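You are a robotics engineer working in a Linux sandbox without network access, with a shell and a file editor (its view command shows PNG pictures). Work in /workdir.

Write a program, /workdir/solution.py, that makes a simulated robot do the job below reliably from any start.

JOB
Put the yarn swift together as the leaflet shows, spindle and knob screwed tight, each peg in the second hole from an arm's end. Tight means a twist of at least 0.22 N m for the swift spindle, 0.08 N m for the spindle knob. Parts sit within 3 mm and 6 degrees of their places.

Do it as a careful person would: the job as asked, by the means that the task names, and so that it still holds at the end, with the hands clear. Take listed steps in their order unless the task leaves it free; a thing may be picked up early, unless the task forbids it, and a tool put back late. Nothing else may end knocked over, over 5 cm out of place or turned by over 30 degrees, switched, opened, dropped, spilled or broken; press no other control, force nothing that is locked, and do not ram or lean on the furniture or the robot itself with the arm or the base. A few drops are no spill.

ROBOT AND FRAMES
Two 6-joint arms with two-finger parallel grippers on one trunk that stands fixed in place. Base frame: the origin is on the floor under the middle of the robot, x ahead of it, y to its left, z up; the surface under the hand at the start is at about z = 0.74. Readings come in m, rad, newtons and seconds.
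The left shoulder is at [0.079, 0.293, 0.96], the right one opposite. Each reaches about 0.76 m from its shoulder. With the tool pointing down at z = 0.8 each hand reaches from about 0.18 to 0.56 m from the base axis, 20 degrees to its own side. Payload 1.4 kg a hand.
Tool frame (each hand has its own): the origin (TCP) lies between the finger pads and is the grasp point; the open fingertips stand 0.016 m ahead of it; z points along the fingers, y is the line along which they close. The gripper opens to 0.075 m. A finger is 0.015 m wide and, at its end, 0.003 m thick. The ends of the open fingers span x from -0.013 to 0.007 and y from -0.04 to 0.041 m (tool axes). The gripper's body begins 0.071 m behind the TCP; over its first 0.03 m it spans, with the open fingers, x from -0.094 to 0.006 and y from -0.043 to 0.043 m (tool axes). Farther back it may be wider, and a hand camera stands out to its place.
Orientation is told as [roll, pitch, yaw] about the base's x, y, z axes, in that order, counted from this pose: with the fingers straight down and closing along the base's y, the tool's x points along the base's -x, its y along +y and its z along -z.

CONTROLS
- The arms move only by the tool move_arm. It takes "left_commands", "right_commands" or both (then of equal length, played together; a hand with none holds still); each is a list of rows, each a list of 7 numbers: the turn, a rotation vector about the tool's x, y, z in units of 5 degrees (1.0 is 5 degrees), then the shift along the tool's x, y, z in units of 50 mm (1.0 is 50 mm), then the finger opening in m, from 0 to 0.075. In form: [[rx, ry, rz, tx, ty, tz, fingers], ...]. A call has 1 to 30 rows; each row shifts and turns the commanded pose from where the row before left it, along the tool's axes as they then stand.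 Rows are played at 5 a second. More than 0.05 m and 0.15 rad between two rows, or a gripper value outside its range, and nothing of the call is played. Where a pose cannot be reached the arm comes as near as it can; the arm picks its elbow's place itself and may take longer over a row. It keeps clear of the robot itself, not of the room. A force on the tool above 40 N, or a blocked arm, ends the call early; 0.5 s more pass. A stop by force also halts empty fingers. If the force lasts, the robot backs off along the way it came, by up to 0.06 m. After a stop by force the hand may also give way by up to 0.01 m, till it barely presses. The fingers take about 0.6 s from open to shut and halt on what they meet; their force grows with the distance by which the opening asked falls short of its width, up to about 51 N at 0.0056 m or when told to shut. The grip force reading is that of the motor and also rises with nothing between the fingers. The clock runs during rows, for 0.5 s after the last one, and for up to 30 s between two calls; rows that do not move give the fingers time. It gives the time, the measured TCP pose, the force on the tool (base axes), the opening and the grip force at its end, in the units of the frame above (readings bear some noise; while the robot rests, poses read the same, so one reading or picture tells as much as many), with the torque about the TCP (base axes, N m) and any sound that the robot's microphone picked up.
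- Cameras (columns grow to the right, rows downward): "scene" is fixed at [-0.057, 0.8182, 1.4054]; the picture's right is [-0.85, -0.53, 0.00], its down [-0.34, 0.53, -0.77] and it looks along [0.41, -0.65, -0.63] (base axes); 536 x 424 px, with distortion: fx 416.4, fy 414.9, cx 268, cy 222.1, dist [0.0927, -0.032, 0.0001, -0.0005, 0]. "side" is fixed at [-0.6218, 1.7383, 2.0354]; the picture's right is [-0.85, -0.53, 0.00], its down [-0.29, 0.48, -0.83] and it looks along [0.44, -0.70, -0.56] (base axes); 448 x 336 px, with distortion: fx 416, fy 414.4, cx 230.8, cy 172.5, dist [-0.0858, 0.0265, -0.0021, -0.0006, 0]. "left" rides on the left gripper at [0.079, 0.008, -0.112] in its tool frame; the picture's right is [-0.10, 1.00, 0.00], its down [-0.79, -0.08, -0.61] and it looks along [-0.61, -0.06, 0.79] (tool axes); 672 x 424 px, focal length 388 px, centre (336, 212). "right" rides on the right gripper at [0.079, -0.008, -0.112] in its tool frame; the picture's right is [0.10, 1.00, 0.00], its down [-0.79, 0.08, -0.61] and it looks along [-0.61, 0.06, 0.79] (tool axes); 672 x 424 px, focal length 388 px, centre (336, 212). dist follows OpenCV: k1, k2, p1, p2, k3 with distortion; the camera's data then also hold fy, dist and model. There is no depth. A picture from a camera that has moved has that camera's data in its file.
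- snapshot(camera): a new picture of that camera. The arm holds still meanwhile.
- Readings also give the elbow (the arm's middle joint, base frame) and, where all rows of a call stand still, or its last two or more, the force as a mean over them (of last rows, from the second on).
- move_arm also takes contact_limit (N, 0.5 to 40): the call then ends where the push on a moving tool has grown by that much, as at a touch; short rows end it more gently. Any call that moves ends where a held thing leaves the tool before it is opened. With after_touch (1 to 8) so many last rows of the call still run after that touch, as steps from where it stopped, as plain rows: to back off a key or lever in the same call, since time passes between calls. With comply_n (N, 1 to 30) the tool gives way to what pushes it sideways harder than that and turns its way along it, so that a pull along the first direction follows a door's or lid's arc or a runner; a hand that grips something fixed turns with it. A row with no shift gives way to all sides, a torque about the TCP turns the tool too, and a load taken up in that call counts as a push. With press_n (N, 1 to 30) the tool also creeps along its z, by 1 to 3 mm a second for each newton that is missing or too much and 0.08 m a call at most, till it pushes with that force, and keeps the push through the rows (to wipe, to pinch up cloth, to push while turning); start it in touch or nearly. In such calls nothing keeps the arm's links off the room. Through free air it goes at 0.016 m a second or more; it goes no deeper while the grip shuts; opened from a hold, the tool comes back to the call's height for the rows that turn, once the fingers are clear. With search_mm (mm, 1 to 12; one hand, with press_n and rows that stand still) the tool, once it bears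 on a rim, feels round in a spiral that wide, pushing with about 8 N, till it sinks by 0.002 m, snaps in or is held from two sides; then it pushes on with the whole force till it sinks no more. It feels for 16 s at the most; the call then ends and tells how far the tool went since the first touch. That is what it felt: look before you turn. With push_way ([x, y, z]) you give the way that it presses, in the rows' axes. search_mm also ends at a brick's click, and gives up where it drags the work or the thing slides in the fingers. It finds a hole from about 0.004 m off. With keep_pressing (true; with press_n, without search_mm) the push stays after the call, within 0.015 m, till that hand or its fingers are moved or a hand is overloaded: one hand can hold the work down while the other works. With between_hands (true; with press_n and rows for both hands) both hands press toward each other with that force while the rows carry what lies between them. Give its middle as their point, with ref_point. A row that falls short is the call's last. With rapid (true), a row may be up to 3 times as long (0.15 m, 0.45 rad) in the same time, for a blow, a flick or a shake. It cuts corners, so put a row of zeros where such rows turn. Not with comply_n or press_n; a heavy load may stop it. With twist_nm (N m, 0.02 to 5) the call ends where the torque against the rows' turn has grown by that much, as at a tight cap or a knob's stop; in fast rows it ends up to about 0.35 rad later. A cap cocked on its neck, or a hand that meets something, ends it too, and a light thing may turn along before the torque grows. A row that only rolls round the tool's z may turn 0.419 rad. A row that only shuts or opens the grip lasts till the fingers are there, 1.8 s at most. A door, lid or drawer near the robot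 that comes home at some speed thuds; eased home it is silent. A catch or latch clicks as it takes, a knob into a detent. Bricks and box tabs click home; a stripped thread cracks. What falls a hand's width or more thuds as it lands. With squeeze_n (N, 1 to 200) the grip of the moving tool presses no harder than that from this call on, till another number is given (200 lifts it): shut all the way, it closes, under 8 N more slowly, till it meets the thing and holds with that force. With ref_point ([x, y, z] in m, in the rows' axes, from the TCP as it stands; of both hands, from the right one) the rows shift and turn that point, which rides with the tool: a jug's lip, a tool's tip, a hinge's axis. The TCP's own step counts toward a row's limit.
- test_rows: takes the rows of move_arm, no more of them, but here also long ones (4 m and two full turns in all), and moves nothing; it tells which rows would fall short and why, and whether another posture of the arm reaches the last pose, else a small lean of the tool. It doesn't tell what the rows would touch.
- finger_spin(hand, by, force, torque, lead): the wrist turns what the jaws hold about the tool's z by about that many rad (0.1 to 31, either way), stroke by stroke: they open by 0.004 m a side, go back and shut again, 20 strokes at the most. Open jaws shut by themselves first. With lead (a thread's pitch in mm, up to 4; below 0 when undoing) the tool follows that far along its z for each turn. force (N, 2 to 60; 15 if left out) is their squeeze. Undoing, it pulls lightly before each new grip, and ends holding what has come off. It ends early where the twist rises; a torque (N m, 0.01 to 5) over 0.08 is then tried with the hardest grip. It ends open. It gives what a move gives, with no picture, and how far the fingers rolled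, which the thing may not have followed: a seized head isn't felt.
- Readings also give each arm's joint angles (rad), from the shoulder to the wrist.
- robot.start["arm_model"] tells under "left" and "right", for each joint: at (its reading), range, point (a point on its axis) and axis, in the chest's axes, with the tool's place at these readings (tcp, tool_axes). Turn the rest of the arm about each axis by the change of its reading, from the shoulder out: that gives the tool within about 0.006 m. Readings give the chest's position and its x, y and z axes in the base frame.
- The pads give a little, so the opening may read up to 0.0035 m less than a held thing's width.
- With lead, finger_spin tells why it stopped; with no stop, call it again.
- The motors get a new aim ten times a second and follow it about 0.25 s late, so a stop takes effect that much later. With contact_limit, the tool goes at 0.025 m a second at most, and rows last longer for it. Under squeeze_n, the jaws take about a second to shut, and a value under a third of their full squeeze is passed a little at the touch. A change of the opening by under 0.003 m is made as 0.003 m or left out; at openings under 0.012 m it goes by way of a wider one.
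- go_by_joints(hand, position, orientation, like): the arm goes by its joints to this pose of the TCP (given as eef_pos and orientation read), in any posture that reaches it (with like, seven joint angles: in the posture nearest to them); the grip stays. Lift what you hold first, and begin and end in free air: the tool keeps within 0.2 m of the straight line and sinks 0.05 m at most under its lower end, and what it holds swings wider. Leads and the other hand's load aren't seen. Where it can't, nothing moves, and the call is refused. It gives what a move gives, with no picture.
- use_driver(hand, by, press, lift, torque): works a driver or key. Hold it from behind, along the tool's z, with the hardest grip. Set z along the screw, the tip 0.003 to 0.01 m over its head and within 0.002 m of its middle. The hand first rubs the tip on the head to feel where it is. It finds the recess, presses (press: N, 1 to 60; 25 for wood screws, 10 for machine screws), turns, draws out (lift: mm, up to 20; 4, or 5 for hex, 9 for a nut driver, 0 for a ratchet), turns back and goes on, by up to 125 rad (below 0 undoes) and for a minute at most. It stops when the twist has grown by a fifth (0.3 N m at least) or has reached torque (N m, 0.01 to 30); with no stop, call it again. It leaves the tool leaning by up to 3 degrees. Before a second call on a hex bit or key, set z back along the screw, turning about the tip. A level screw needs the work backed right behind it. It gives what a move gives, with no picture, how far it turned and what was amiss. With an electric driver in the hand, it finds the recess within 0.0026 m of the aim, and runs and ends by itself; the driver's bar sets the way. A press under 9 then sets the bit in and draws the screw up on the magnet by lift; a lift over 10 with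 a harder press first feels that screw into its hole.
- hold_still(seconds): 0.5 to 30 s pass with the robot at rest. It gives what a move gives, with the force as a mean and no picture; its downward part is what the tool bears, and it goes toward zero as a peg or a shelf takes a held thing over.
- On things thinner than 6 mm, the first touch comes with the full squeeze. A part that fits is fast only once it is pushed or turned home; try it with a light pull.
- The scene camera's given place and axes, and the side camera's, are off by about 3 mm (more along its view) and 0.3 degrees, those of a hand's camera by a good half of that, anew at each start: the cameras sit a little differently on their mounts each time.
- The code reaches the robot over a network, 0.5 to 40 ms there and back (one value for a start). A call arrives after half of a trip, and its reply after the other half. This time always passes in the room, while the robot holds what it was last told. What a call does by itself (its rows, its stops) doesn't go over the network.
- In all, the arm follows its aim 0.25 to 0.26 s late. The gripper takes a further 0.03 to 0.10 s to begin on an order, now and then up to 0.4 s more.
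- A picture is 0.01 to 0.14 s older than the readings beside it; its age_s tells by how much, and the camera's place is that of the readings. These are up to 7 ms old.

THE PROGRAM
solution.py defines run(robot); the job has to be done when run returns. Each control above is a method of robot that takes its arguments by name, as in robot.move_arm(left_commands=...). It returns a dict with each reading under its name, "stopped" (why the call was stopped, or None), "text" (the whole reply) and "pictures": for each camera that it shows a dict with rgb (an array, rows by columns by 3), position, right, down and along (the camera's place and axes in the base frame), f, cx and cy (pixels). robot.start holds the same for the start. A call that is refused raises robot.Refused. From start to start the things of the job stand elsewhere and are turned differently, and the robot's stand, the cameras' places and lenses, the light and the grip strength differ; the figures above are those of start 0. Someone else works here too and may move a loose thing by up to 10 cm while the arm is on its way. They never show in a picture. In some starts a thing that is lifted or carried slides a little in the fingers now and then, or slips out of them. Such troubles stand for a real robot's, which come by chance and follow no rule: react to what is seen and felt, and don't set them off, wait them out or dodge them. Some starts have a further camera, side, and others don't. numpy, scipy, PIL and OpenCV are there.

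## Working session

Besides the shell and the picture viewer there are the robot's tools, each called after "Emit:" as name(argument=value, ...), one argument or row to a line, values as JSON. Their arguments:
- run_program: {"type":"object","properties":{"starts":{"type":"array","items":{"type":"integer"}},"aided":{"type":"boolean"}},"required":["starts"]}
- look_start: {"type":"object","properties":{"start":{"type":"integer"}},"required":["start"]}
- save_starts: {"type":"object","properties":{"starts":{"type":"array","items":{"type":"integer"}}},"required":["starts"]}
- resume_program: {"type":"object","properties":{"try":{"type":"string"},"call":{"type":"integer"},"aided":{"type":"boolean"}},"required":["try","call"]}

Start 0 reads:
time_s: 0.0
left_eef_pos: [0.351, 0.1799, 0.9636]
left_orientation: [-0.005, 0.0, -0.002]
left_contact_force: [-1.1, 0.6, 0.6]
left_ft_torque: [-0.03, 0.04, -0.06]
left_opening: 0.075
left_gripper_force: 0.0
left_joint angles: [0.342, 0.321, 0.0, 1.517, 1.302, 1.566, 0.34]
left_elbow: [0.157, 0.2651, 1.2109]
right_eef_pos: [0.3173, -0.1022, 0.9631]
right_orientation: [0.002, 0.0, 0.002]
right_contact_force: [-0.2, 0.6, 0.2]
right_ft_torque: [0.04, -0.01, 0.04]
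right_opening: 0.075
right_gripper_force: 0.1
right_joint angles: [0.581, 0.34, 0.0, 1.491, 1.309, 1.569, 0.579]
right_elbow: [0.1508, -0.241, 1.2091]
chest position: [0.0001, -0.0, 0.9603]
chest axes: [[1.0, 0.0, 0.0], [0.0, 1.0, 0.0], [0.0, 0.0, 1.0]]
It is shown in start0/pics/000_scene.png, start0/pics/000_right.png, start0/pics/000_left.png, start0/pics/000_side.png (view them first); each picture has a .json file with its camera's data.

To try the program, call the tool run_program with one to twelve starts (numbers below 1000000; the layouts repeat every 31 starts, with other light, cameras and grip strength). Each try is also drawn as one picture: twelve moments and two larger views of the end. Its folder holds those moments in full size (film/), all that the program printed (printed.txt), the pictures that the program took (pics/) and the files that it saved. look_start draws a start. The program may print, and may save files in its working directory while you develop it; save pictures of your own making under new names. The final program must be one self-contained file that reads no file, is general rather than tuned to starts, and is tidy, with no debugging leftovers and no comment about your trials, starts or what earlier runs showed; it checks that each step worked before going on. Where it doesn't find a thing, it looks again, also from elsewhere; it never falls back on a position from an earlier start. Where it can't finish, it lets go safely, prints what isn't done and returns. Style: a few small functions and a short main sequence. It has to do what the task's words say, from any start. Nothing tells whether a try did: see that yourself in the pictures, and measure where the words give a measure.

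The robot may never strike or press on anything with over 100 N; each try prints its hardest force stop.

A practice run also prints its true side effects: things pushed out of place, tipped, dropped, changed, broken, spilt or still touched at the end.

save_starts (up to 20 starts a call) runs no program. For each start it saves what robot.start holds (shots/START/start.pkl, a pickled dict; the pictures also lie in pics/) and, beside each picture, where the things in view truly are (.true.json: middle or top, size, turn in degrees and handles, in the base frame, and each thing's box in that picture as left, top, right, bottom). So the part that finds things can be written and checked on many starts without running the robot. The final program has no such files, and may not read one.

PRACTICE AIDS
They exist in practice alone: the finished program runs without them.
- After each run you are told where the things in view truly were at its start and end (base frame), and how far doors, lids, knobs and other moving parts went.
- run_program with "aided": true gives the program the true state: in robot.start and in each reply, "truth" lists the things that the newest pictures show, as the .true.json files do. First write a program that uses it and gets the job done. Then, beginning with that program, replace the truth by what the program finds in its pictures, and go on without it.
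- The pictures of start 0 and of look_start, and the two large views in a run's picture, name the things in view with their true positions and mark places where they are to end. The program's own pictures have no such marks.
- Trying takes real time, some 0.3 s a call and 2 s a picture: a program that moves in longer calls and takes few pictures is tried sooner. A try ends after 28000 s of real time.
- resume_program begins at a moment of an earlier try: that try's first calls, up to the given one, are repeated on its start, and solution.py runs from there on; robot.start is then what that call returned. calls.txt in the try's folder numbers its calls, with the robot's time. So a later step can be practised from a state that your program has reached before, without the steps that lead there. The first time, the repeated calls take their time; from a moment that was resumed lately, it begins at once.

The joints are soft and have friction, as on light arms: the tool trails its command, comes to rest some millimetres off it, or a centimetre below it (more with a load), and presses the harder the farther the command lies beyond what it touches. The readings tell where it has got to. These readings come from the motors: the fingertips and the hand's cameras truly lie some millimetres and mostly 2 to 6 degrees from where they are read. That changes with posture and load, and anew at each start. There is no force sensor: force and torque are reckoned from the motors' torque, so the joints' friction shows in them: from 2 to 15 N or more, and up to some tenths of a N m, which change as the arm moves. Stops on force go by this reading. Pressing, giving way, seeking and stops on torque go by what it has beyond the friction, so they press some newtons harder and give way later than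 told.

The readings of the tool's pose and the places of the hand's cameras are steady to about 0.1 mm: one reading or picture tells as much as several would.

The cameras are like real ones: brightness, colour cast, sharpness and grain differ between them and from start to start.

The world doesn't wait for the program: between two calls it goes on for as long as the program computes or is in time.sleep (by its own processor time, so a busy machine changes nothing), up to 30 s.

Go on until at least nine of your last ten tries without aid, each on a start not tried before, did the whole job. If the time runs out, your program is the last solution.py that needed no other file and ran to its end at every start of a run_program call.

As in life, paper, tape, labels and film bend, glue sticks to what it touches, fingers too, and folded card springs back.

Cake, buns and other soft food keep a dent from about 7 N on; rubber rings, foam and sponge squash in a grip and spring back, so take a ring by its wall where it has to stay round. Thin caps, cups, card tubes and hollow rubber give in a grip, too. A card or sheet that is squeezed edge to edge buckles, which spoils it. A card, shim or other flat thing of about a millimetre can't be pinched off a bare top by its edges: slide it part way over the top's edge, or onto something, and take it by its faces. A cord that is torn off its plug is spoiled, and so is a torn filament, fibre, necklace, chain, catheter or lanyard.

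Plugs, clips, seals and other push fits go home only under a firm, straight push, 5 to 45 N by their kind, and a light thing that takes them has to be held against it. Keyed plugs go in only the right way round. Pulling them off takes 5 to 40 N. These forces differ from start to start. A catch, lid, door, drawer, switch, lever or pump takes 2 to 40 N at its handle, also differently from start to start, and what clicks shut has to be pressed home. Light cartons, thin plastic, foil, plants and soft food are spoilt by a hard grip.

```bash
cd /workdir; ls -laR . | head -50; nproc; free -g; python3 -c "import cv2, scipy, numpy; print(cv2.__version__, scipy.__version__, numpy.__version__)"; python3 --version; cat start0/pics/*.json
```

```text
.:
total 16
drwxr-xr-x  4 agent agent 4096 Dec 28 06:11 .
drwxr-xr-x 22 root  root  4096 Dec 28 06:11 ..
drwxr-xr-x  2 agent agent 4096 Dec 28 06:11 pics
drwxr-xr-x  3 agent agent 4096 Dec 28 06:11 start0

./pics:
total 8
drwxr-xr-x 2 agent agent 4096 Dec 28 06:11 .
drwxr-xr-x 4 agent agent 4096 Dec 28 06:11 ..

./start0:
total 12
drwxr-xr-x 3 agent agent 4096 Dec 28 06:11 .
drwxr-xr-x 4 agent agent 4096 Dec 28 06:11 ..
drwxr-xr-x 2 agent agent 4096 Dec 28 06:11 pics

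./start0/pics:
total 1340
drwxr-xr-x 2 agent agent   4096 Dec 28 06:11 .
drwxr-xr-x 3 agent agent   4096 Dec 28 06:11 ..
-rw-r--r-- 1 agent agent    200 Jan  1  1970 000_left.json
-rw-r--r-- 1 agent agent 405920 Jan  1  1970 000_left.png
-rw-r--r-- 1 agent agent    198 Jan  1  1970 000_right.json
-rw-r--r-- 1 agent agent 404190 Jan  1  1970 000_right.png
-rw-r--r-- 1 agent agent    276 Jan  1  1970 000_scene.json
-rw-r--r-- 1 agent agent 319923 Jan  1  1970 000_scene.png
-rw-r--r-- 1 agent agent    280 Jan  1  1970 000_side.json
-rw-r--r-- 1 agent agent 206434 Jan  1  1970 000_side.png
2
               total        used        free      shared  buff/cache   available
Mem:               3           0           3           0           0           3
Swap:              0           0           0
4.12.0 1.16.1 2.3.5
Python 3.13.15
{"position": [0.2711, 0.1883, 1.0764], "right": [0.1003, 0.9949, -0.0053], "down": [0.7871, -0.0761, 0.6122], "along": [0.6087, -0.0655, -0.7906], "f": 387.5, "cx": 336.0, "cy": 212.0, "age_s": 0.028}{"position": [0.2377, -0.1104, 1.0747], "right": [-0.0966, 0.9953, 0.0031], "down": [0.7875, 0.0746, 0.6118], "along": [0.6087, 0.0616, -0.791], "f": 387.5, "cx": 336.0, "cy": 212.0, "age_s": 0.027}{"position": [-0.057, 0.8182, 1.4054], "right": [-0.8453, -0.5342, 0.0], "down": [-0.338, 0.5348, -0.7745], "along": [0.4137, -0.6547, -0.6326], "f": 416.4, "cx": 268.0, "cy": 222.1, "fy": 414.9, "dist": [0.0927, -0.032, 0.0001, -0.0005, 0], "model": "radial", "age_s": 0.067}{"position": [-0.6218, 1.7383, 2.0354], "right": [-0.8499, -0.5269, 0.0], "down": [-0.2947, 0.4754, -0.8289], "along": [0.4368, -0.7045, -0.5593], "f": 416.0, "cx": 230.8, "cy": 172.5, "fy": 414.4, "dist": [-0.0858, 0.0265, -0.0021, -0.0006, 0], "model": "radial", "age_s": 0.055}
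```

View /workdir/start0/pics/000_scene.png

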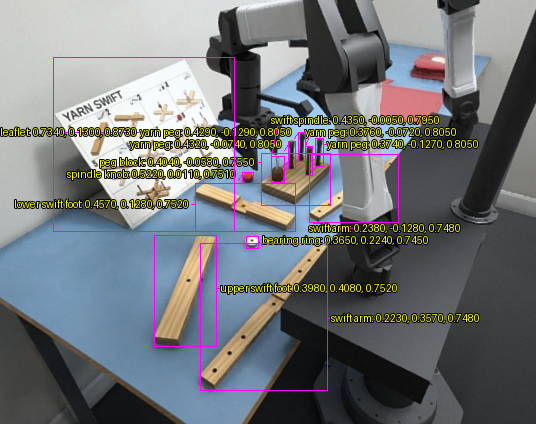

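View /workdir/start0/pics/000_right.png

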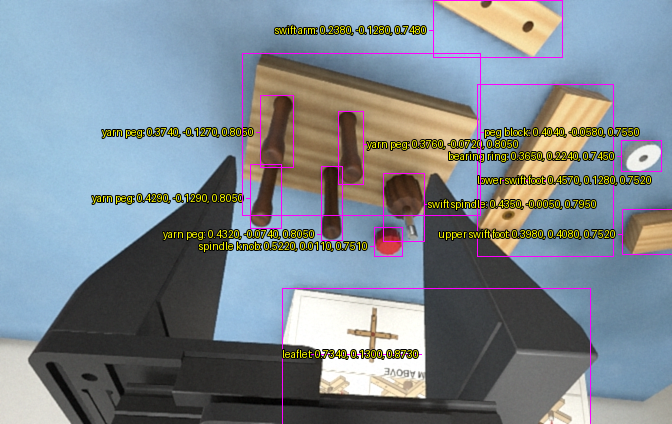

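View /workdir/start0/pics/000_left.png

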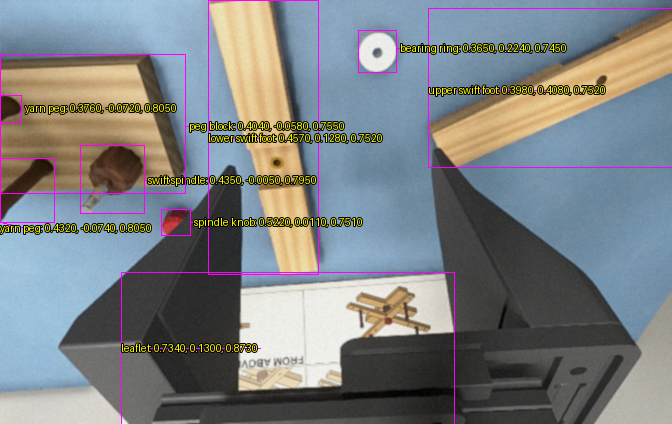

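View /workdir/start0/pics/000_side.png

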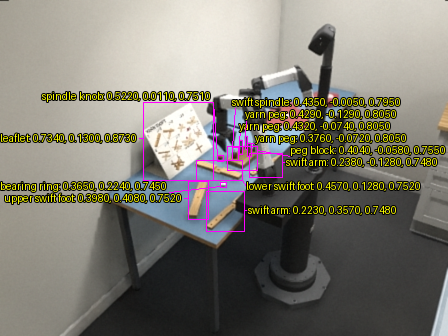

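Emit:
save_starts(
  starts=[0,1,2,3,4,5,6,7,8,9,10,11,12,13,14,15,16,17,18,19],
)

```text
shots/0: start.pkl, pics/000_scene.true.json, pics/000_right.true.json, pics/000_left.true.json, pics/000_side.true.json
shots/1: start.pkl, pics/000_scene.true.json, pics/000_right.true.json, pics/000_left.true.json, pics/000_side.true.json
shots/2: start.pkl, pics/000_scene.true.json, pics/000_right.true.json, pics/000_left.true.json, pics/000_side.true.json
shots/3: start.pkl, pics/000_scene.true.json, pics/000_right.true.json, pics/000_left.true.json, pics/000_side.true.json
shots/4: start.pkl, pics/000_scene.true.json, pics/000_right.true.json, pics/000_left.true.json, pics/000_side.true.json
shots/5: start.pkl, pics/000_scene.true.json, pics/000_right.true.json, pics/000_left.true.json, pics/000_side.true.json
shots/6: start.pkl, pics/000_scene.true.json, pics/000_right.true.json, pics/000_left.true.json, pics/000_side.true.json
shots/7: start.pkl, pics/000_scene.true.json, pics/000_right.true.json, pics/000_left.true.json, pics/000_side.true.json
shots/8: start.pkl, pics/000_scene.true.json, pics/000_right.true.json, pics/000_left.true.json, pics/000_side.true.json
shots/9: start.pkl, pics/000_scene.true.json, pics/000_right.true.json, pics/000_left.true.json, pics/000_side.true.json
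shots/10: start.pkl, pics/000_scene.true.json, pics/000_right.true.json, pics/000_left.true.json, pics/000_side.true.json
shots/11: start.pkl, pics/000_scene.true.json, pics/000_right.true.json, pics/000_left.true.json, pics/000_side.true.json
shots/12: start.pkl, pics/000_scene.true.json, pics/000_right.true.json, pics/000_left.true.json, pics/000_side.true.json
shots/13: start.pkl, pics/000_scene.true.json, pics/000_right.true.json, pics/000_left.true.json, pics/000_side.true.json
shots/14: start.pkl, pics/000_scene.true.json, pics/000_right.true.json, pics/000_left.true.json, pics/000_side.true.json
shots/15: start.pkl, pics/000_scene.true.json, pics/000_right.true.json, pics/000_left.true.json, pics/000_side.true.json
shots/16: start.pkl, pics/000_scene.true.json, pics/000_right.true.json, pics/000_left.true.json, pics/000_side.true.json
shots/17: start.pkl, pics/000_scene.true.json, pics/000_right.true.json, pics/000_left.true.json, pics/000_side.true.json
shots/18: start.pkl, pics/000_scene.true.json, pics/000_right.true.json, pics/000_left.true.json, pics/000_side.true.json
shots/19: start.pkl, pics/000_scene.true.json, pics/000_right.true.json, pics/000_left.true.json, pics/000_side.true.json
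```

```bash
cd /workdir; ls shots/0 shots/0/pics; cat shots/0/pics/000_scene.true.json; python3 -c "
import pickle
d=pickle.load(open('shots/0/start.pkl','rb'))
for k,v in d.items():
    if k=='pictures':
        for c,p in v.items(): print(c,{a:(b if a!='rgb' else b.shape) for a,b in p.items()})
    else: print(k,repr(v))
"
```

```text
shots/0:
pics
start.pkl

shots/0/pics:
000_left.json
000_left.png
000_left.true.json
000_right.json
000_right.png
000_right.true.json
000_scene.json
000_scene.png
000_scene.true.json
000_side.json
000_side.png
000_side.true.json
{"time_s": 0.0, "things": [{"name": "lower swift foot", "centre": [0.457, 0.128, 0.752], "size": [0.28, 0.044, 0.024], "yaw": -178.0, "tilt": 0, "foot_top_z": [0.74, 0.764], "box": [195, 183, 295, 231]}, {"name": "upper swift foot", "centre": [0.398, 0.408, 0.752], "size": [0.28, 0.044, 0.024], "yaw": 114.0, "tilt": 0, "foot_top_z": [0.74, 0.764], "box": [154, 235, 216, 346]}, {"name": "bearing ring", "centre": [0.365, 0.224, 0.745], "size": [0.03, 0.03, 0.01], "yaw": 70.0, "tilt": 0, "foot_top_z": [0.74, 0.75], "box": [246, 236, 258, 248]}, {"name": "swift arm", "centre": [0.223, 0.357, 0.748], "size": [0.4, 0.032, 0.016], "yaw": 88.0, "tilt": 0, "foot_top_z": [0.74, 0.756], "box": [200, 243, 327, 390]}, {"name": "swift arm", "centre": [0.238, -0.128, 0.748], "size": [0.4, 0.032, 0.016], "yaw": -103.0, "tilt": 180, "foot_top_z": [0.74, 0.756], "box": [309, 154, 398, 222]}, {"name": "yarn peg", "centre": [0.376, -0.072, 0.805], "size": [0.016, 0.016, 0.098], "yaw": -92.0, "tilt": 0, "foot_top_z": [0.756, 0.854], "box": [305, 146, 312, 175]}, {"name": "yarn peg", "centre": [0.432, -0.074, 0.805], "size": [0.016, 0.016, 0.098], "yaw": -92.0, "tilt": 0, "foot_top_z": [0.756, 0.854], "box": [288, 141, 295, 169]}, {"name":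 "yarn peg", "centre": [0.374, -0.127, 0.805], "size": [0.016, 0.016, 0.098], "yaw": -92.0, "tilt": 0, "foot_top_z": [0.756, 0.854], "box": [315, 138, 323, 166]}, {"name": "yarn peg", "centre": [0.429, -0.129, 0.805], "size": [0.016, 0.016, 0.098], "yaw": -92.0, "tilt": 0, "foot_top_z": [0.756, 0.854], "box": [298, 132, 305, 161]}, {"name": "swift spindle", "centre": [0.435, -0.005, 0.795], "size": [0.035, 0.035, 0.09], "yaw": -92.0, "tilt": 0, "foot_top_z": [0.75, 0.84], "box": [271, 156, 284, 182]}, {"name": "spindle knob", "centre": [0.522, 0.011, 0.751], "size": [0.031, 0.031, 0.023], "yaw": -37.0, "tilt": 0, "foot_top_z": [0.74, 0.763], "box": [242, 172, 253, 183]}, {"name": "peg block", "centre": [0.404, -0.058, 0.755], "size": [0.19, 0.11, 0.03], "yaw": -92.0, "tilt": 0, "foot_top_z": [0.74, 0.77], "box": [261, 153, 330, 205]}, {"name": "leaflet", "centre": [0.734, 0.13, 0.873], "size": [0.42, 0.193, 0.265], "yaw": -90.0, "tilt": 0, "foot_top_z": [0.74, 1.005], "box": [53, 57, 234, 231]}]}stopped None
text 'time_s: 0.0\nleft_eef_pos: [0.351, 0.1799, 0.9636]\nleft_orientation: [-0.005, 0.0, -0.002]\nleft_contact_force: [-1.1, 0.6, 0.6]\nleft_ft_torque: [-0.03, 0.04, -0.06]\nleft_opening: 0.075\nleft_gripper_force: 0.0\nleft_joint angles: [0.342, 0.321, 0.0, 1.517, 1.302, 1.566, 0.34]\nleft_elbow: [0.157, 0.2651, 1.2109]\nright_eef_pos: [0.3173, -0.1022, 0.9631]\nright_orientation: [0.002, 0.0, 0.002]\nright_contact_force: [-0.2, 0.6, 0.2]\nright_ft_torque: [0.04, -0.01, 0.04]\nright_opening: 0.075\nright_gripper_force: 0.1\nright_joint angles: [0.581, 0.34, 0.0, 1.491, 1.309, 1.569, 0.579]\nright_elbow: [0.1508, -0.241, 1.2091]\nchest position: [0.0001, -0.0, 0.9603]\nchest axes: [[1.0, 0.0, 0.0], [0.0, 1.0, 0.0], [0.0, 0.0, 1.0]]'
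time_s 0.0
left_eef_pos [0.351, 0.1799, 0.9636]
left_orientation [-0.005, 0.0, -0.002]
left_contact_force [-1.1, 0.6, 0.6]
left_ft_torque [-0.03, 0.04, -0.06]
left_opening 0.075
left_gripper_force 0.0
left_joint angles [0.342, 0.321, 0.0, 1.517, 1.302, 1.566, 0.34]
left_elbow [0.157, 0.2651, 1.2109]
right_eef_pos [0.3173, -0.1022, 0.9631]
right_orientation [0.002, 0.0, 0.002]
right_contact_force [-0.2, 0.6, 0.2]
right_ft_torque [0.04, -0.01, 0.04]
right_opening 0.075
right_gripper_force 0.1
right_joint angles [0.581, 0.34, 0.0, 1.491, 1.309, 1.569, 0.579]
right_elbow [0.1508, -0.241, 1.2091]
chest position [0.0001, -0.0, 0.9603]
chest axes [[1.0, 0.0, 0.0], [0.0, 1.0, 0.0], [0.0, 0.0, 1.0]]
scene {'position': array([-0.057 ,  0.8182,  1.4054]), 'right': array([-0.8453, -0.5342,  0.    ]), 'down': array([-0.338 ,  0.5348, -0.7745]), 'along': array([ 0.4137, -0.6547, -0.6326]), 'f': 416.4, 'cx': 268.0, 'cy': 222.1, 'fy': 414.9, 'dist': array([ 0.0927, -0.032 ,  0.0001, -0.0005,  0.    ]), 'model': 'radial', 'age_s': 0.067, 'rgb': (424, 536, 3)}
right {'position': array([ 0.2377, -0.1104,  1.0747]), 'right': array([-0.0966,  0.9953,  0.0031]), 'down': array([0.7875, 0.0746, 0.6118]), 'along': array([ 0.6087,  0.0616, -0.791 ]), 'f': 387.5, 'cx': 336.0, 'cy': 212.0, 'age_s': 0.027, 'rgb': (424, 672, 3)}
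left {'position': array([0.2711, 0.1883, 1.0764]), 'right': array([ 0.1003,  0.9949, -0.0053]), 'down': array([ 0.7871, -0.0761,  0.6122]), 'along': array([ 0.6087, -0.0655, -0.7906]), 'f': 387.5, 'cx': 336.0, 'cy': 212.0, 'age_s': 0.028, 'rgb': (424, 672, 3)}
side {'position': array([-0.6218,  1.7383,  2.0354]), 'right': array([-0.8499, -0.5269,  0.    ]), 'down': array([-0.2947,  0.4754, -0.8289]), 'along': array([ 0.4368, -0.7045, -0.5593]), 'f': 416.0, 'cx': 230.8, 'cy': 172.5, 'fy': 414.4, 'dist': array([-0.0858,  0.0265, -0.0021, -0.0006,  0.    ]), 'model': 'radial', 'age_s': 0.055, 'rgb': (336, 448, 3)}
arm_model {'left': {'at': [0.34174, 0.32097, 0.0, 1.51669, 1.30202, 1.56504, 0.34069], 'range': [[-2.58309, 3.01942], [-1.53589, 2.05949], [0.0, 0.0], [0.03491, 3.05433], [-1.53589, 1.53589], [0.03491, 3.10669], [-2.05949, 2.05949]], 'point': [[0.06, 0.3, -0.0409], [0.0788, 0.2933, 0.0], [0.0788, 0.2933, 0.0], [0.1573, 0.2654, 0.2505], [0.3949, 0.1809, 0.2438], [0.4322, 0.1676, 0.1699], [0.395, 0.1806, 0.1345]], 'axis': [[0.0, 0.0, -1.0], [0.3351, 0.9422, 0.0], [0.0, 0.0, 0.0], [0.3351, 0.9422, 0.0], [0.3351, 0.9422, 0.0], [0.9422, -0.3351, 0.002], [0.0001, 0.006, 1.0]], 'slides': [False, False, False, False, False, False, False], 'tcp': [0.351, 0.1799, 0.0035], 'tool_axes': [[-1.0, 0.001, 0.0], [0.001, 1.0, -0.006], [-0.0001, -0.006, -1.0]]}, 'right': {'at': [0.58085, 0.34086, 0.0, 1.49121, 1.30865, 1.56905, 0.5798], 'range': [[-2.58309, 3.01942], [-1.53589, 2.05949], [0.0, 0.0], [0.03491, 3.05433], [-1.53589, 1.53589], [0.03491, 3.10669], [-2.05949, 2.05949]], 'point': [[0.06, -0.3, -0.0409], [0.0767, -0.289, 0.0], [0.0767, -0.289, 0.0], [0.1505, -0.2406, 0.2488], [0.3613, -0.1022, 0.2434], [0.3944, -0.0805, 0.1695], [0.3614, -0.1021, 0.1341]], 'axis': [[0.0, 0.0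, 1.0], [-0.5488, 0.836, 0.0], [0.0, 0.0, 0.0], [-0.5488, 0.836, 0.0], [-0.5488, 0.836, 0.0], [-0.836, -0.5488, -0.0007], [-0.0004, 0.0019, -1.0]], 'slides': [False, False, False, False, False, False, False], 'tcp': [0.3173, -0.1019, 0.0032], 'tool_axes': [[-1.0, -0.0012, 0.0004], [-0.0012, 1.0, 0.0019], [-0.0004, 0.0019, -1.0]]}}
```

```bash
cd /workdir; cat > tools_lay.py <<'E'
import json,glob,pickle,sys
for s in range(31):
    try: d=pickle.load(open(f'shots/{s}/start.pkl','rb'))
    except: continue
    T={}
    th=[]
    for c in ['scene','left','right','side']:
        try: t=json.load(open(f'shots/{s}/pics/000_{c}.true.json'))['things']
        except: continue
        for x in t:
            k=(x['name'],tuple(x['centre']))
            if k not in T: T[k]=x
    print('==',s,list(d['pictures']),'L',d['left_eef_pos'],'R',d['right_eef_pos'],'chest',d['chest position'], d['pictures']['scene']['position'], d['pictures']['scene']['rgb'].shape,d['pictures']['left']['rgb'].shape,d['pictures']['left']['f'])
    for k,x in T.items():
        if x['name']=='yarn peg': continue
        print('   ',x['name'],x['centre'],x['size'],x['yaw'],x['tilt'])
E
python3 tools_lay.py
```

```text
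== 0 ['scene', 'right', 'left', 'side'] L [0.351, 0.1799, 0.9636] R [0.3173, -0.1022, 0.9631] chest [0.0001, -0.0, 0.9603] [-0.057   0.8182  1.4054] (424, 536, 3) (424, 672, 3) 387.5
    lower swift foot [0.457, 0.128, 0.752] [0.28, 0.044, 0.024] -178.0 0
    upper swift foot [0.398, 0.408, 0.752] [0.28, 0.044, 0.024] 114.0 0
    bearing ring [0.365, 0.224, 0.745] [0.03, 0.03, 0.01] 70.0 0
    swift arm [0.223, 0.357, 0.748] [0.4, 0.032, 0.016] 88.0 0
    swift arm [0.238, -0.128, 0.748] [0.4, 0.032, 0.016] -103.0 180
    swift spindle [0.435, -0.005, 0.795] [0.035, 0.035, 0.09] -92.0 0
    spindle knob [0.522, 0.011, 0.751] [0.031, 0.031, 0.023] -37.0 0
    peg block [0.404, -0.058, 0.755] [0.19, 0.11, 0.03] -92.0 0
    leaflet [0.734, 0.13, 0.873] [0.42, 0.193, 0.265] -90.0 0
== 1 ['scene', 'right', 'left', 'side'] L [0.2928, 0.4126, 0.9608] R [0.2688, -0.5798, 0.9641] chest [0.0001, -0.0, 0.9603] [0.0678 0.5333 1.7069] (424, 536, 3) (424, 672, 3) 387.5
    lower swift foot [0.4, 0.068, 0.752] [0.28, 0.044, 0.024] -93.0 0
    upper swift foot [0.505, 0.306, 0.752] [0.28, 0.044, 0.024] -74.0 0
    bearing ring [0.403, -0.183, 0.745] [0.03, 0.03, 0.01] 141.0 0
    swift arm [0.291, 0.282, 0.748] [0.4, 0.032, 0.016] 104.0 0
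    swift arm [0.282, -0.192, 0.748] [0.4, 0.032, 0.016] -83.0 180
    swift spindle [0.556, 0.043, 0.757] [0.035, 0.035, 0.09] 18.0 90
    spindle knob [0.587, -0.043, 0.751] [0.031, 0.031, 0.023] -170.0 0Traceback (most recent call last):
  File "/workdir/tools_lay.py", line 16, in <module>
    print('   ',x['name'],x['centre'],x['size'],x['yaw'],x['tilt'])
                                      ~^^^^^^^^
KeyError: 'size'
```

Emit:
save_starts(
  starts=[20,21,22,23,24,25,26,27,28,29,30],
)

```text
shots/20: start.pkl, pics/000_scene.true.json, pics/000_right.true.json, pics/000_left.true.json, pics/000_side.true.json
shots/21: start.pkl, pics/000_scene.true.json, pics/000_right.true.json, pics/000_left.true.json, pics/000_side.true.json
shots/22: start.pkl, pics/000_scene.true.json, pics/000_right.true.json, pics/000_left.true.json, pics/000_side.true.json
shots/23: start.pkl, pics/000_scene.true.json, pics/000_right.true.json, pics/000_left.true.json, pics/000_side.true.json
shots/24: start.pkl, pics/000_scene.true.json, pics/000_right.true.json, pics/000_left.true.json, pics/000_side.true.json
shots/25: start.pkl, pics/000_scene.true.json, pics/000_right.true.json, pics/000_left.true.json, pics/000_side.true.json
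shots/26: start.pkl, pics/000_scene.true.json, pics/000_right.true.json, pics/000_left.true.json, pics/000_side.true.json
shots/27: start.pkl, pics/000_scene.true.json, pics/000_right.true.json, pics/000_left.true.json, pics/000_side.true.json
shots/28: start.pkl, pics/000_scene.true.json, pics/000_right.true.json, pics/000_left.true.json, pics/000_side.true.json
shots/29: start.pkl, pics/000_scene.true.json, pics/000_right.true.json, pics/000_left.true.json, pics/000_side.true.json
shots/30: start.pkl, pics/000_scene.true.json, pics/000_right.true.json, pics/000_left.true.json, pics/000_side.true.json
```

```bash
cd /workdir; cat > tools_lay.py <<'E'
import json,glob,pickle,sys
for s in range(31):
    try: d=pickle.load(open(f'shots/{s}/start.pkl','rb'))
    except: continue
    T={}
    th=[]
    for c in ['scene','left','right','side']:
        try: t=json.load(open(f'shots/{s}/pics/000_{c}.true.json'))['things']
        except: continue
        for x in t:
            k=(x['name'],tuple(x.get('centre',())))
            if k not in T: T[k]=x
    print('==',s,len(d['pictures']),'L',d['left_eef_pos'],'R',d['right_eef_pos'],'ch',d['chest position'][2], d['pictures']['scene']['position'].round(2), d['pictures']['scene']['f'])
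    o=[]
    for k,x in T.items():
        if x['name']=='yarn peg': continue
        n=x['name'].replace('swift ','').replace('spindle ','').replace('bearing ','')
        if 'size' not in x: o.append(str(x)); continue
        o.append(f"{n} {x['centre'][0]:.2f},{x['centre'][1]:.2f} {x['yaw']:.0f}"+(f" T{x['tilt']}" if x['tilt'] else ''))
    print('  ',' | '.join(o))
E
python3 tools_lay.py
```

```text
== 0 4 L [0.351, 0.1799, 0.9636] R [0.3173, -0.1022, 0.9631] ch 0.9603 [-0.06  0.82  1.41] 416.4
   lower foot 0.46,0.13 -178 | upper foot 0.40,0.41 114 | ring 0.36,0.22 70 | arm 0.22,0.36 88 | arm 0.24,-0.13 -103 T180 | spindle 0.43,-0.01 -92 | knob 0.52,0.01 -37 | peg block 0.40,-0.06 -92 | leaflet 0.73,0.13 -90
== 1 4 L [0.2928, 0.4126, 0.9608] R [0.2688, -0.5798, 0.9641] ch 0.9603 [0.07 0.53 1.71] 365.5
   lower foot 0.40,0.07 -93 | upper foot 0.51,0.31 -74 | ring 0.40,-0.18 141 | arm 0.29,0.28 104 | arm 0.28,-0.19 -83 T180 | spindle 0.56,0.04 18 T90 | knob 0.59,-0.04 -170 | {'name': 'red t-shirt', 'centre': [0.445, -0.77, 0.742], 'corners': [[0.227, -0.637, 0.742], [0.254, -0.937, 0.743], [0.566, -0.99, 0.743], [0.525, -0.531, 0.743]], 'top_z': 0.748, 'own_corners': [[0.227, -0.637, 0.742], [0.254, -0.937, 0.743], [0.566, -0.99, 0.743], [0.525, -0.531, 0.743]], 'lies_open': 1.0, 'neck': [0.624, -0.754, 0.742], 'box': [320, 41, 432, 121]}
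== 2 4 L [0.2721, 0.4503, 0.9895] R [0.3475, -0.181, 0.9625] ch 0.96 [0.51 0.75 1.71] 403.3
   lower foot 0.40,0.17 2 | upper foot 0.46,0.40 44 | ring 0.65,-0.18 -158 | arm 0.22,0.42 -97 | arm 0.22,-0.08 -94 T180 | spindle 0.55,0.08 163 T90 | knob 0.44,0.09 -119 | peg block 0.42,-0.13 -120
== 3 4 L [0.2796, 0.4365, 0.9987] R [0.3692, -0.2476, 0.9623] ch 0.9602 [0.58 0.88 1.51] 428.4
   lower foot 0.46,0.13 0 | upper foot 0.49,0.30 -151 | ring 0.47,-0.02 69 | arm 0.29,0.38 -85 | arm 0.27,-0.06 -91 T180 | spindle 0.61,0.05 131 T90 | knob 0.57,-0.05 -144 | peg block 0.47,-0.20 -101
== 4 4 L [0.3123, 0.1198, 0.9631] R [0.2435, -0.4827, 0.9614] ch 0.9601 [ 0.2  -0.59  1.69] 585.5
   lower foot 0.53,0.17 28 | upper foot 0.52,0.36 -4 | ring 0.66,-0.15 -104 | arm 0.28,0.31 -85 | arm 0.32,-0.14 -82 T180 | spindle 0.55,-0.07 166 T90 | knob 0.50,0.01 29 | {'name': 'red t-shirt', 'centre': [0.445, -0.72, 0.742], 'corners': [[0.227, -0.587, 0.742], [0.254, -0.887, 0.743], [0.566, -0.94, 0.743], [0.525, -0.481, 0.743]], 'top_z': 0.748, 'own_corners': [[0.227, -0.587, 0.742], [0.254, -0.887, 0.743], [0.566, -0.94, 0.743], [0.525, -0.481, 0.743]], 'lies_open': 1.0, 'neck': [0.624, -0.704, 0.742]} | peg block 0.49,-0.18 -87
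== 5 4 L [0.2908, 0.2662, 0.9633] R [0.3001, -0.3974, 0.9604] ch 0.96 [ 0.11 -0.49  1.73] 393.2
   lower foot 0.52,0.37 -69 | upper foot 0.40,0.48 -94 | ring 0.31,0.18 -167 | arm 0.24,0.50 71 | arm 0.24,0.03 -94 T180 | spindle 0.45,0.04 -176 T2 | knob 0.43,0.10 49 | {'name': 'red t-shirt', 'centre': [0.395, -0.569, 0.742], 'corners': [[0.178, -0.437, 0.742], [0.204, -0.737, 0.743], [0.516, -0.79, 0.743], [0.476, -0.331, 0.743]], 'top_z': 0.748, 'own_corners': [[0.178, -0.437, 0.742], [0.204, -0.737, 0.743], [0.516, -0.79, 0.743], [0.476, -0.331, 0.743]], 'lies_open': 1.0, 'neck': [0.574, -0.554, 0.742], 'box': [306, 376, 489, 448]} | peg block 0.41,-0.05 -72 | leaflet 0.71,0.28 -90
== 6 4 L [0.3034, 0.1413, 0.9635] R [0.2641, -0.4608, 0.9624] ch 0.9601 [-0.07 -0.7   1.96] 585.5
   lower foot 0.51,0.17 -1 | upper foot 0.50,0.45 135 | ring 0.24,0.28 -24 | arm 0.33,0.33 -88 | arm 0.27,-0.12 -89 T180 | spindle 0.49,-0.08 -12 T90 | knob 0.54,-0.03 13 | {'name': 'red t-shirt', 'centre': [0.445, -0.719, 0.742], 'corners': [[0.228, -0.587, 0.742], [0.254, -0.887, 0.743], [0.566, -0.94, 0.743], [0.526, -0.481, 0.743]], 'top_z': 0.748, 'own_corners': [[0.228, -0.587, 0.742], [0.254, -0.887, 0.743], [0.566, -0.94, 0.743], [0.526, -0.481, 0.743]], 'lies_open': 1.0, 'neck': [0.625, -0.704, 0.742], 'box': [404, 359, 558, 450]} | peg block 0.52,-0.20 -63
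== 7 4 L [0.322, 0.0858, 0.9624] R [0.2272, -0.5012, 0.9623] ch 0.96 [ 0.65 -0.78  1.46] 579.5
   lower foot 0.39,0.08 -5 | upper foot 0.47,0.33 145 | ring 0.35,-0.05 -10 | arm 0.24,0.34 -82 | arm 0.25,-0.18 -98 T180 | spindle 0.50,-0.08 -15 T90 | knob 0.56,-0.01 -7 | {'name': 'red t-shirt', 'centre': [0.395, -0.77, 0.742], 'corners': [[0.177, -0.637, 0.742], [0.204, -0.937, 0.743], [0.516, -0.99, 0.743], [0.475, -0.531, 0.743]], 'top_z': 0.748, 'own_corners': [[0.177, -0.637, 0.742], [0.204, -0.937, 0.743], [0.516, -0.99, 0.743], [0.475, -0.531, 0.743]], 'lies_open': 1.0, 'neck': [0.574, -0.754, 0.742]} | peg block 0.46,-0.23 -65 | leaflet 0.72,0.02 -88
== 8 4 L [0.287, 0.1704, 0.9999] R [0.2699, -0.4514, 1.0114] ch 0.96 [ 0.57 -0.61  1.62] 560.8
   lower foot 0.51,0.23 -94 | upper foot 0.34,0.40 -83 | ring 0.35,0.22 173 | arm 0.20,0.20 88 | arm 0.31,-0.05 -102 T180 | spindle 0.52,-0.12 -87 | knob 0.45,-0.04 -26 | {'name': 'red t-shirt', 'centre': [0.395, -0.719, 0.742], 'corners': [[0.178, -0.587, 0.742], [0.204, -0.887, 0.743], [0.516, -0.94, 0.743], [0.476, -0.481, 0.743]], 'top_z': 0.748, 'own_corners': [[0.178, -0.587, 0.742], [0.204, -0.887, 0.743], [0.516, -0.94, 0.743], [0.476, -0.481, 0.743]], 'lies_open': 1.0, 'neck': [0.575, -0.704, 0.742]} | peg block 0.50,-0.18 -87
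== 9 4 L [0.3282, 0.2172, 0.9618] R [0.2878, -0.4248, 0.9806] ch 0.9599 [ 0.5  -0.69  1.57] 585.5
   lower foot 0.39,0.27 0 | upper foot 0.45,0.55 -105 | ring 0.34,-0.11 -61 | arm 0.26,0.52 70 | arm 0.26,0.01 -87 T180 | spindle 0.47,0.13 28 T90 | knob 0.51,0.21 6 | {'name': 'red t-shirt', 'centre': [0.395, -0.57, 0.742], 'corners': [[0.177, -0.437, 0.742], [0.204, -0.737, 0.743], [0.516, -0.79, 0.743], [0.475, -0.331, 0.743]], 'top_z': 0.748, 'own_corners': [[0.177, -0.437, 0.742], [0.204, -0.737, 0.743], [0.516, -0.79, 0.743], [0.475, -0.331, 0.743]], 'lies_open': 1.0, 'neck': [0.574, -0.554, 0.742]} | peg block 0.49,-0.02 -80 | leaflet 0.70,0.32 -94
== 10 4 L [0.3106, 0.1245, 0.9623] R [0.2426, -0.4839, 1.0165] ch 0.9601 [ 0.01 -0.52  1.72] 446.2
   lower foot 0.41,0.13 -2 | upper foot 0.48,0.34 -148 | ring 0.22,0.02 -139 | arm 0.26,0.40 82 | arm 0.33,-0.17 -100 T180 | spindle 0.55,0.02 57 T90 | knob 0.47,-0.01 -151 | {'name': 'red t-shirt', 'centre': [0.395, -0.72, 0.742], 'corners': [[0.177, -0.587, 0.742], [0.204, -0.887, 0.743], [0.516, -0.94, 0.743], [0.475, -0.481, 0.743]], 'top_z': 0.748, 'own_corners': [[0.177, -0.587, 0.742], [0.204, -0.887, 0.743], [0.516, -0.94, 0.743], [0.475, -0.481, 0.743]], 'lies_open': 1.0, 'neck': [0.574, -0.704, 0.742], 'box': [410, 361, 560, 451]} | peg block 0.47,-0.17 -82 | leaflet 0.73,0.13 -90
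== 11 4 L [0.3171, 0.1012, 0.9628] R [0.3501, -0.2313, 0.9626] ch 0.9601 [0.39 1.1  1.78] 535.4
   lower foot 0.41,0.13 0 | upper foot 0.42,0.41 -93 | ring 0.43,-0.29 88 | arm 0.28,0.37 -89 | arm 0.27,-0.16 -101 T180 | spindle 0.60,-0.06 -51 T90 | knob 0.50,0.04 -106 | peg block 0.50,-0.14 -103 | leaflet 0.73,0.13 -90
== 12 4 L [0.2646, 0.4573, 1.002] R [0.2601, -0.4677, 0.9613] ch 0.9599 [0.58 0.9  1.52] 445.4
   lower foot 0.41,0.13 0 | upper foot 0.40,0.43 -93 | ring 0.46,0.21 -78 | arm 0.23,0.40 -82 | arm 0.31,-0.15 -101 T180 | spindle 0.54,0.08 -95 T108 | knob 0.47,-0.01 -78 | {'name': 'red t-shirt', 'centre': [0.395, -0.719, 0.742], 'corners': [[0.178, -0.587, 0.742], [0.204, -0.887, 0.743], [0.516, -0.94, 0.743], [0.476, -0.481, 0.743]], 'top_z': 0.748, 'own_corners': [[0.178, -0.587, 0.742], [0.204, -0.887, 0.743], [0.516, -0.94, 0.743], [0.476, -0.481, 0.743]], 'lies_open': 1.0, 'neck': [0.575, -0.704, 0.742], 'box': [109, 63, 232, 125]}
== 13 4 L [0.3481, 0.1861, 0.9623] R [0.271, -0.4538, 0.9605] ch 0.9599 [-0.25 -0.98  2.24] 585.5
   lower foot 0.43,0.23 -4 | upper foot 0.43,0.41 57 | ring 0.27,-0.15 158 | arm 0.23,0.47 -97 | arm 0.35,-0.02 -96 T180 | spindle 0.56,0.12 -120 T90 | knob 0.44,0.09 44 | {'name': 'red t-shirt', 'centre': [0.395, -0.619, 0.742], 'corners': [[0.178, -0.487, 0.742], [0.204, -0.787, 0.743], [0.516, -0.84, 0.743], [0.476, -0.381, 0.743]], 'top_z': 0.748, 'own_corners': [[0.178, -0.487, 0.742], [0.204, -0.787, 0.743], [0.516, -0.84, 0.743], [0.476, -0.381, 0.743]], 'lies_open': 1.0, 'neck': [0.574, -0.604, 0.742], 'box': [310, 323, 502, 448]} | peg block 0.52,-0.08 -86 | leaflet 0.71,0.20 -89
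== 14 4 L [0.3156, 0.1113, 0.9648] R [0.3041, -0.1375, 0.9989] ch 0.96 [0.17 0.7  1.54] 440.2
   lower foot 0.49,0.23 96 | upper foot 0.37,0.25 -90 | ring 0.57,-0.10 -175 | arm 0.30,0.25 -92 | arm 0.22,-0.07 -90 T180 | spindle 0.53,-0.12 -61 T90 | knob 0.45,-0.01 46 | peg block 0.41,-0.19 -114 | leaflet 0.72,0.07 -88
== 15 4 L [0.3528, 0.2919, 0.9619] R [0.2939, -0.4124, 0.9863] ch 0.96 [-0.02 -0.45  1.69] 454.5
   lower foot 0.47,0.30 7 | upper foot 0.47,0.55 91 | ring 0.42,0.15 109 | arm 0.32,0.54 115 | arm 0.33,0.04 -92 T180 | spindle 0.52,0.02 -97 | knob 0.58,0.15 23 | {'name': 'red t-shirt', 'centre': [0.445, -0.57, 0.742], 'corners': [[0.227, -0.437, 0.742], [0.254, -0.737, 0.743], [0.566, -0.79, 0.743], [0.525, -0.331, 0.743]], 'top_z': 0.748, 'own_corners': [[0.227, -0.437, 0.742], [0.254, -0.737, 0.743], [0.566, -0.79, 0.743], [0.525, -0.331, 0.743]], 'lies_open': 1.0, 'neck': [0.624, -0.554, 0.742], 'box': [387, 350, 559, 450]} | peg block 0.49,-0.03 -97 | leaflet 0.77,0.36 -92
== 16 4 L [0.3055, 0.137, 0.9633] R [0.2564, -0.4738, 0.9629] ch 0.96 [0.27 0.85 1.44] 388.4
   lower foot 0.56,0.10 -13 | upper foot 0.56,0.33 -180 | ring 0.33,0.22 -84 | arm 0.39,0.33 -89 | arm 0.34,-0.13 -91 T180 | spindle 0.58,-0.08 5 T90 | knob 0.56,-0.01 -33 | {'name': 'red t-shirt', 'centre': [0.495, -0.72, 0.742], 'corners': [[0.277, -0.587, 0.742], [0.304, -0.887, 0.743], [0.616, -0.94, 0.743], [0.575, -0.481, 0.743]], 'top_z': 0.748, 'own_corners': [[0.277, -0.587, 0.742], [0.304, -0.887, 0.743], [0.616, -0.94, 0.743], [0.575, -0.481, 0.743]], 'lies_open': 1.0, 'neck': [0.674, -0.704, 0.742], 'box': [282, 91, 381, 132]} | peg block 0.48,-0.18 -79
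== 17 4 L [0.3215, 0.286, 0.963] R [0.2965, -0.4068, 0.96] ch 0.9599 [ 0.12 -0.47  1.75] 421.7
   lower foot 0.33,0.23 -1 | upper foot 0.48,0.51 179 | ring 0.57,0.32 154 | arm 0.23,0.50 -99 | arm 0.24,-0.02 -76 T180 | spindle 0.47,0.01 -117 | knob 0.55,0.14 -9 | {'name': 'red t-shirt', 'centre': [0.395, -0.619, 0.742], 'corners': [[0.178, -0.487, 0.742], [0.204, -0.787, 0.743], [0.516, -0.84, 0.743], [0.476, -0.381, 0.743]], 'top_z': 0.748, 'own_corners': [[0.178, -0.487, 0.742], [0.204, -0.787, 0.743], [0.516, -0.84, 0.743], [0.476, -0.381, 0.743]], 'lies_open': 1.0, 'neck': [0.574, -0.604, 0.742], 'box': [345, 381, 491, 449]} | peg block 0.41,-0.03 -117 | leaflet 0.73,0.23 -90
== 18 4 L [0.3064, 0.1315, 0.9626] R [0.3368, -0.2049, 0.9622] ch 0.96 [-0.14  0.88  1.4 ] 433.3
   lower foot 0.36,0.18 -2 | upper foot 0.42,0.40 -57 | ring 0.49,-0.16 56 | arm 0.23,0.45 -102 | arm 0.27,-0.10 -81 T180 | spindle 0.48,-0.03 153 T90 | knob 0.47,0.08 -2 | peg block 0.39,-0.14 -92 | leaflet 0.72,0.11 -86
== 19 4 L [0.3448, 0.1937, 0.9623] R [0.262, -0.4616, 0.9611] ch 0.96 [ 0.72 -0.74  1.42] 499.8
   lower foot 0.50,0.13 -4 | upper foot 0.50,0.34 -101 | ring 0.29,0.14 -146 | arm 0.29,0.38 -82 | arm 0.29,-0.12 -78 T180 | spindle 0.61,0.02 34 T90 | knob 0.51,0.04 -15 | {'name': 'red t-shirt', 'centre': [0.445, -0.719, 0.742], 'corners': [[0.228, -0.587, 0.742], [0.254, -0.887, 0.743], [0.566, -0.94, 0.743], [0.526, -0.481, 0.743]], 'top_z': 0.748, 'own_corners': [[0.228, -0.587, 0.742], [0.254, -0.887, 0.743], [0.566, -0.94, 0.743], [0.526, -0.481, 0.743]], 'lies_open': 1.0, 'neck': [0.625, -0.704, 0.742]} | peg block 0.58,-0.12 -79
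== 20 4 L [0.3211, 0.0922, 0.9627] R [0.2565, -0.4692, 0.9952] ch 0.96 [ 0.47 -0.75  1.57] 573.9
   lower foot 0.41,0.14 1 | upper foot 0.40,0.37 -119 | ring 0.52,0.05 65 | arm 0.20,0.33 -89 | arm 0.27,-0.14 -96 T180 | spindle 0.54,-0.07 -95 T107 | knob 0.37,0.07 -165 | peg block 0.41,-0.15 -78 | {'name': 'red t-shirt', 'centre': [0.395, -0.72, 0.742], 'corners': [[0.177, -0.587, 0.742], [0.204, -0.887, 0.743], [0.516, -0.94, 0.743], [0.475, -0.481, 0.743]], 'top_z': 0.748, 'own_corners': [[0.177, -0.587, 0.742], [0.204, -0.887, 0.743], [0.516, -0.94, 0.743], [0.475, -0.481, 0.743]], 'lies_open': 1.0, 'neck': [0.574, -0.704, 0.742]} | leaflet 0.70,0.09 -87
== 21 4 L [0.3232, 0.0869, 0.9627] R [0.2502, -0.4754, 1.0038] ch 0.9601 [0.66 0.86 1.45] 464.3
   lower foot 0.37,0.10 2 | upper foot 0.36,0.34 -96 | ring 0.50,0.27 -18 | arm 0.26,0.37 90 | arm 0.29,-0.16 -73 T180 | spindle 0.54,-0.12 103 T90 | knob 0.47,-0.01 -146 | peg block 0.46,-0.22 -93 | leaflet 0.72,0.16 -89 | {'name': 'red t-shirt', 'centre': [0.395, -0.77, 0.742], 'corners': [[0.177, -0.637, 0.742], [0.204, -0.937, 0.743], [0.516, -0.99, 0.743], [0.475, -0.531, 0.743]], 'top_z': 0.748, 'own_corners': [[0.177, -0.637, 0.742], [0.204, -0.937, 0.743], [0.516, -0.99, 0.743], [0.475, -0.531, 0.743]], 'lies_open': 1.0, 'neck': [0.574, -0.754, 0.742], 'box': [92, 84, 220, 143]}
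== 22 4 L [0.3263, 0.2215, 0.9618] R [0.2982, -0.4006, 0.9592] ch 0.96 [ 0.09 -0.53  1.66] 420.0
   lower foot 0.49,0.27 -1 | upper foot 0.51,0.51 144 | ring 0.23,0.17 -32 | arm 0.30,0.53 -94 | arm 0.33,0.03 -81 T180 | spindle 0.54,0.16 152 T90 | knob 0.48,0.19 -76 | {'name': 'red t-shirt', 'centre': [0.445, -0.569, 0.742], 'corners': [[0.228, -0.437, 0.742], [0.254, -0.737, 0.743], [0.566, -0.79, 0.743], [0.526, -0.331, 0.743]], 'top_z': 0.748, 'own_corners': [[0.228, -0.437, 0.742], [0.254, -0.737, 0.743], [0.566, -0.79, 0.743], [0.526, -0.331, 0.743]], 'lies_open': 1.0, 'neck': [0.624, -0.554, 0.742], 'box': [347, 363, 544, 451]} | peg block 0.48,0.01 -76
== 23 4 L [0.3176, 0.2301, 1.0048] R [0.2933, -0.4093, 0.9588] ch 0.9599 [0.52 0.98 1.61] 431.8
   lower foot 0.41,0.29 0 | upper foot 0.45,0.52 115 | ring 0.55,0.13 121 | arm 0.27,0.54 106 | arm 0.30,0.02 -85 T180 | spindle 0.46,0.14 142 T90 | knob 0.40,0.14 -122 | {'name': 'red t-shirt', 'centre': [0.395, -0.569, 0.742], 'corners': [[0.178, -0.437, 0.742], [0.204, -0.737, 0.743], [0.516, -0.79, 0.743], [0.476, -0.331, 0.743]], 'top_z': 0.748, 'own_corners': [[0.178, -0.437, 0.742], [0.204, -0.737, 0.743], [0.516, -0.79, 0.743], [0.476, -0.331, 0.743]], 'lies_open': 1.0, 'neck': [0.574, -0.554, 0.742], 'box': [144, 47, 241, 112]} | peg block 0.47,-0.04 -56 | leaflet 0.72,0.22 -92
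== 24 4 L [0.3265, 0.2244, 0.9627] R [0.2869, -0.4222, 0.9612] ch 0.96 [-0.05  0.73  1.61] 419.7
   lower foot 0.56,0.29 -167 | upper foot 0.57,0.56 -84 | ring 0.54,0.20 -166 | arm 0.32,0.41 -103 | arm 0.37,-0.06 -84 T180 | spindle 0.64,0.16 -44 T90 | knob 0.56,0.14 171 | {'name': 'red t-shirt', 'centre': [0.495, -0.619, 0.742], 'corners': [[0.278, -0.487, 0.742], [0.304, -0.787, 0.743], [0.616, -0.84, 0.743], [0.576, -0.381, 0.743]], 'top_z': 0.748, 'own_corners': [[0.278, -0.487, 0.742], [0.304, -0.787, 0.743], [0.616, -0.84, 0.743], [0.576, -0.381, 0.743]], 'lies_open': 1.0, 'neck': [0.674, -0.604, 0.742], 'box': [358, 61, 486, 140]} | peg block 0.49,-0.06 -81
== 25 4 L [0.2851, 0.4256, 0.9605] R [0.2335, -0.4982, 0.9637] ch 0.9601 [ 0.57 -0.62  1.64] 526.6
   lower foot 0.20,0.01 -83 | upper foot 0.52,0.37 76 | ring 0.40,0.15 -106 | arm 0.29,0.33 -87 | arm 0.33,-0.14 -88 T180 | spindle 0.65,-0.25 64 T90 | knob 0.46,0.04 56 | {'name': 'red t-shirt', 'centre': [0.395, -0.77, 0.742], 'corners': [[0.177, -0.637, 0.742], [0.204, -0.937, 0.743], [0.516, -0.99, 0.743], [0.475, -0.531, 0.743]], 'top_z': 0.748, 'own_corners': [[0.177, -0.637, 0.742], [0.204, -0.937, 0.743], [0.516, -0.99, 0.743], [0.475, -0.531, 0.743]], 'lies_open': 1.0, 'neck': [0.574, -0.754, 0.742]} | peg block 0.52,-0.21 -121
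== 26 4 L [0.299, 0.2567, 1.0132] R [0.3071, -0.3813, 0.96] ch 0.9599 [-0.16 -0.44  1.6 ] 585.5
   lower foot 0.46,0.28 24 | upper foot 0.41,0.61 -120 | ring 0.42,0.43 80 | arm 0.24,0.55 -79 | arm 0.25,0.02 -87 T180 | spindle 0.44,0.15 164 T90 | knob 0.53,0.11 81 | {'name': 'red t-shirt', 'centre': [0.395, -0.569, 0.742], 'corners': [[0.178, -0.437, 0.742], [0.204, -0.737, 0.743], [0.516, -0.79, 0.743], [0.476, -0.331, 0.743]], 'top_z': 0.748, 'own_corners': [[0.178, -0.437, 0.742], [0.204, -0.737, 0.743], [0.516, -0.79, 0.743], [0.476, -0.331, 0.743]], 'lies_open': 1.0, 'neck': [0.574, -0.554, 0.742], 'box': [535, 426, 546, 449]} | peg block 0.40,0.04 -75
== 27 4 L [0.3055, 0.1329, 0.9635] R [0.2659, -0.4555, 1.0051] ch 0.96 [ 0.1  -0.52  1.7 ] 418.0
   lower foot 0.42,0.19 174 | upper foot 0.58,0.36 48 | ring 0.29,0.08 -165 | arm 0.37,0.46 -72 | arm 0.37,-0.07 -96 T180 | spindle 0.55,-0.04 179 T90 | knob 0.51,0.08 112 | peg block 0.48,-0.15 -92 | {'name': 'red t-shirt', 'centre': [0.495, -0.669, 0.742], 'corners': [[0.278, -0.537, 0.742], [0.304, -0.837, 0.743], [0.616, -0.89, 0.743], [0.576, -0.431, 0.743]], 'top_z': 0.748, 'own_corners': [[0.278, -0.537, 0.742], [0.304, -0.837, 0.743], [0.616, -0.89, 0.743], [0.576, -0.431, 0.743]], 'lies_open': 1.0, 'neck': [0.675, -0.654, 0.742], 'box': [373, 371, 561, 452]}
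== 28 4 L [0.3158, 0.2392, 0.9635] R [0.2855, -0.4323, 0.9612] ch 0.96 [ 0.07 -0.5   1.67] 432.8
   lower foot 0.30,0.29 -87 | upper foot 0.53,0.37 -130 | ring 0.55,0.20 65 | arm 0.37,0.40 -91 | arm 0.35,-0.12 -76 T180 | spindle 0.60,-0.07 88 T90 | knob 0.60,0.07 174 | {'name': 'red t-shirt', 'centre': [0.495, -0.719, 0.742], 'corners': [[0.278, -0.587, 0.742], [0.304, -0.887, 0.743], [0.616, -0.94, 0.743], [0.576, -0.481, 0.743]], 'top_z': 0.748, 'own_corners': [[0.278, -0.587, 0.742], [0.304, -0.887, 0.743], [0.616, -0.94, 0.743], [0.576, -0.481, 0.743]], 'lies_open': 1.0, 'neck': [0.675, -0.704, 0.742], 'box': [468, 373, 560, 451]} | peg block 0.48,-0.08 -86
== 29 4 L [0.3033, 0.1422, 1.0084] R [0.2618, -0.4665, 0.9624] ch 0.9601 [ 0.18 -0.48  1.75] 536.8
   lower foot 0.41,0.19 92 | upper foot 0.60,0.35 -96 | ring 0.49,0.01 -28 | arm 0.32,0.38 -97 | arm 0.32,-0.12 -94 T180 | spindle 0.59,-0.00 -18 T90 | knob 0.56,0.15 57 | {'name': 'red t-shirt', 'centre': [0.445, -0.72, 0.742], 'corners': [[0.227, -0.587, 0.742], [0.254, -0.887, 0.743], [0.566, -0.94, 0.743], [0.525, -0.481, 0.743]], 'top_z': 0.748, 'own_corners': [[0.227, -0.587, 0.742], [0.254, -0.887, 0.743], [0.566, -0.94, 0.743], [0.525, -0.481, 0.743]], 'lies_open': 1.0, 'neck': [0.624, -0.704, 0.742]} | peg block 0.51,-0.19 -76
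== 30 4 L [0.3389, 0.2023, 0.9619] R [0.291, -0.4168, 0.9591] ch 0.9599 [ 0.62 -0.56  1.69] 538.3
   lower foot 0.47,0.23 4 | upper foot 0.48,0.44 -85 | ring 0.56,0.48 19 | arm 0.37,0.49 -84 | arm 0.30,-0.02 -96 T180 | spindle 0.64,0.11 -16 T90 | knob 0.51,0.09 174 | {'name': 'red t-shirt', 'centre': [0.495, -0.62, 0.742], 'corners': [[0.277, -0.487, 0.742], [0.304, -0.787, 0.743], [0.616, -0.84, 0.743], [0.575, -0.381, 0.743]], 'top_z': 0.748, 'own_corners': [[0.277, -0.487, 0.742], [0.304, -0.787, 0.743], [0.616, -0.84, 0.743], [0.575, -0.381, 0.743]], 'lies_open': 1.0, 'neck': [0.674, -0.604, 0.742]} | peg block 0.53,-0.10 -115
```

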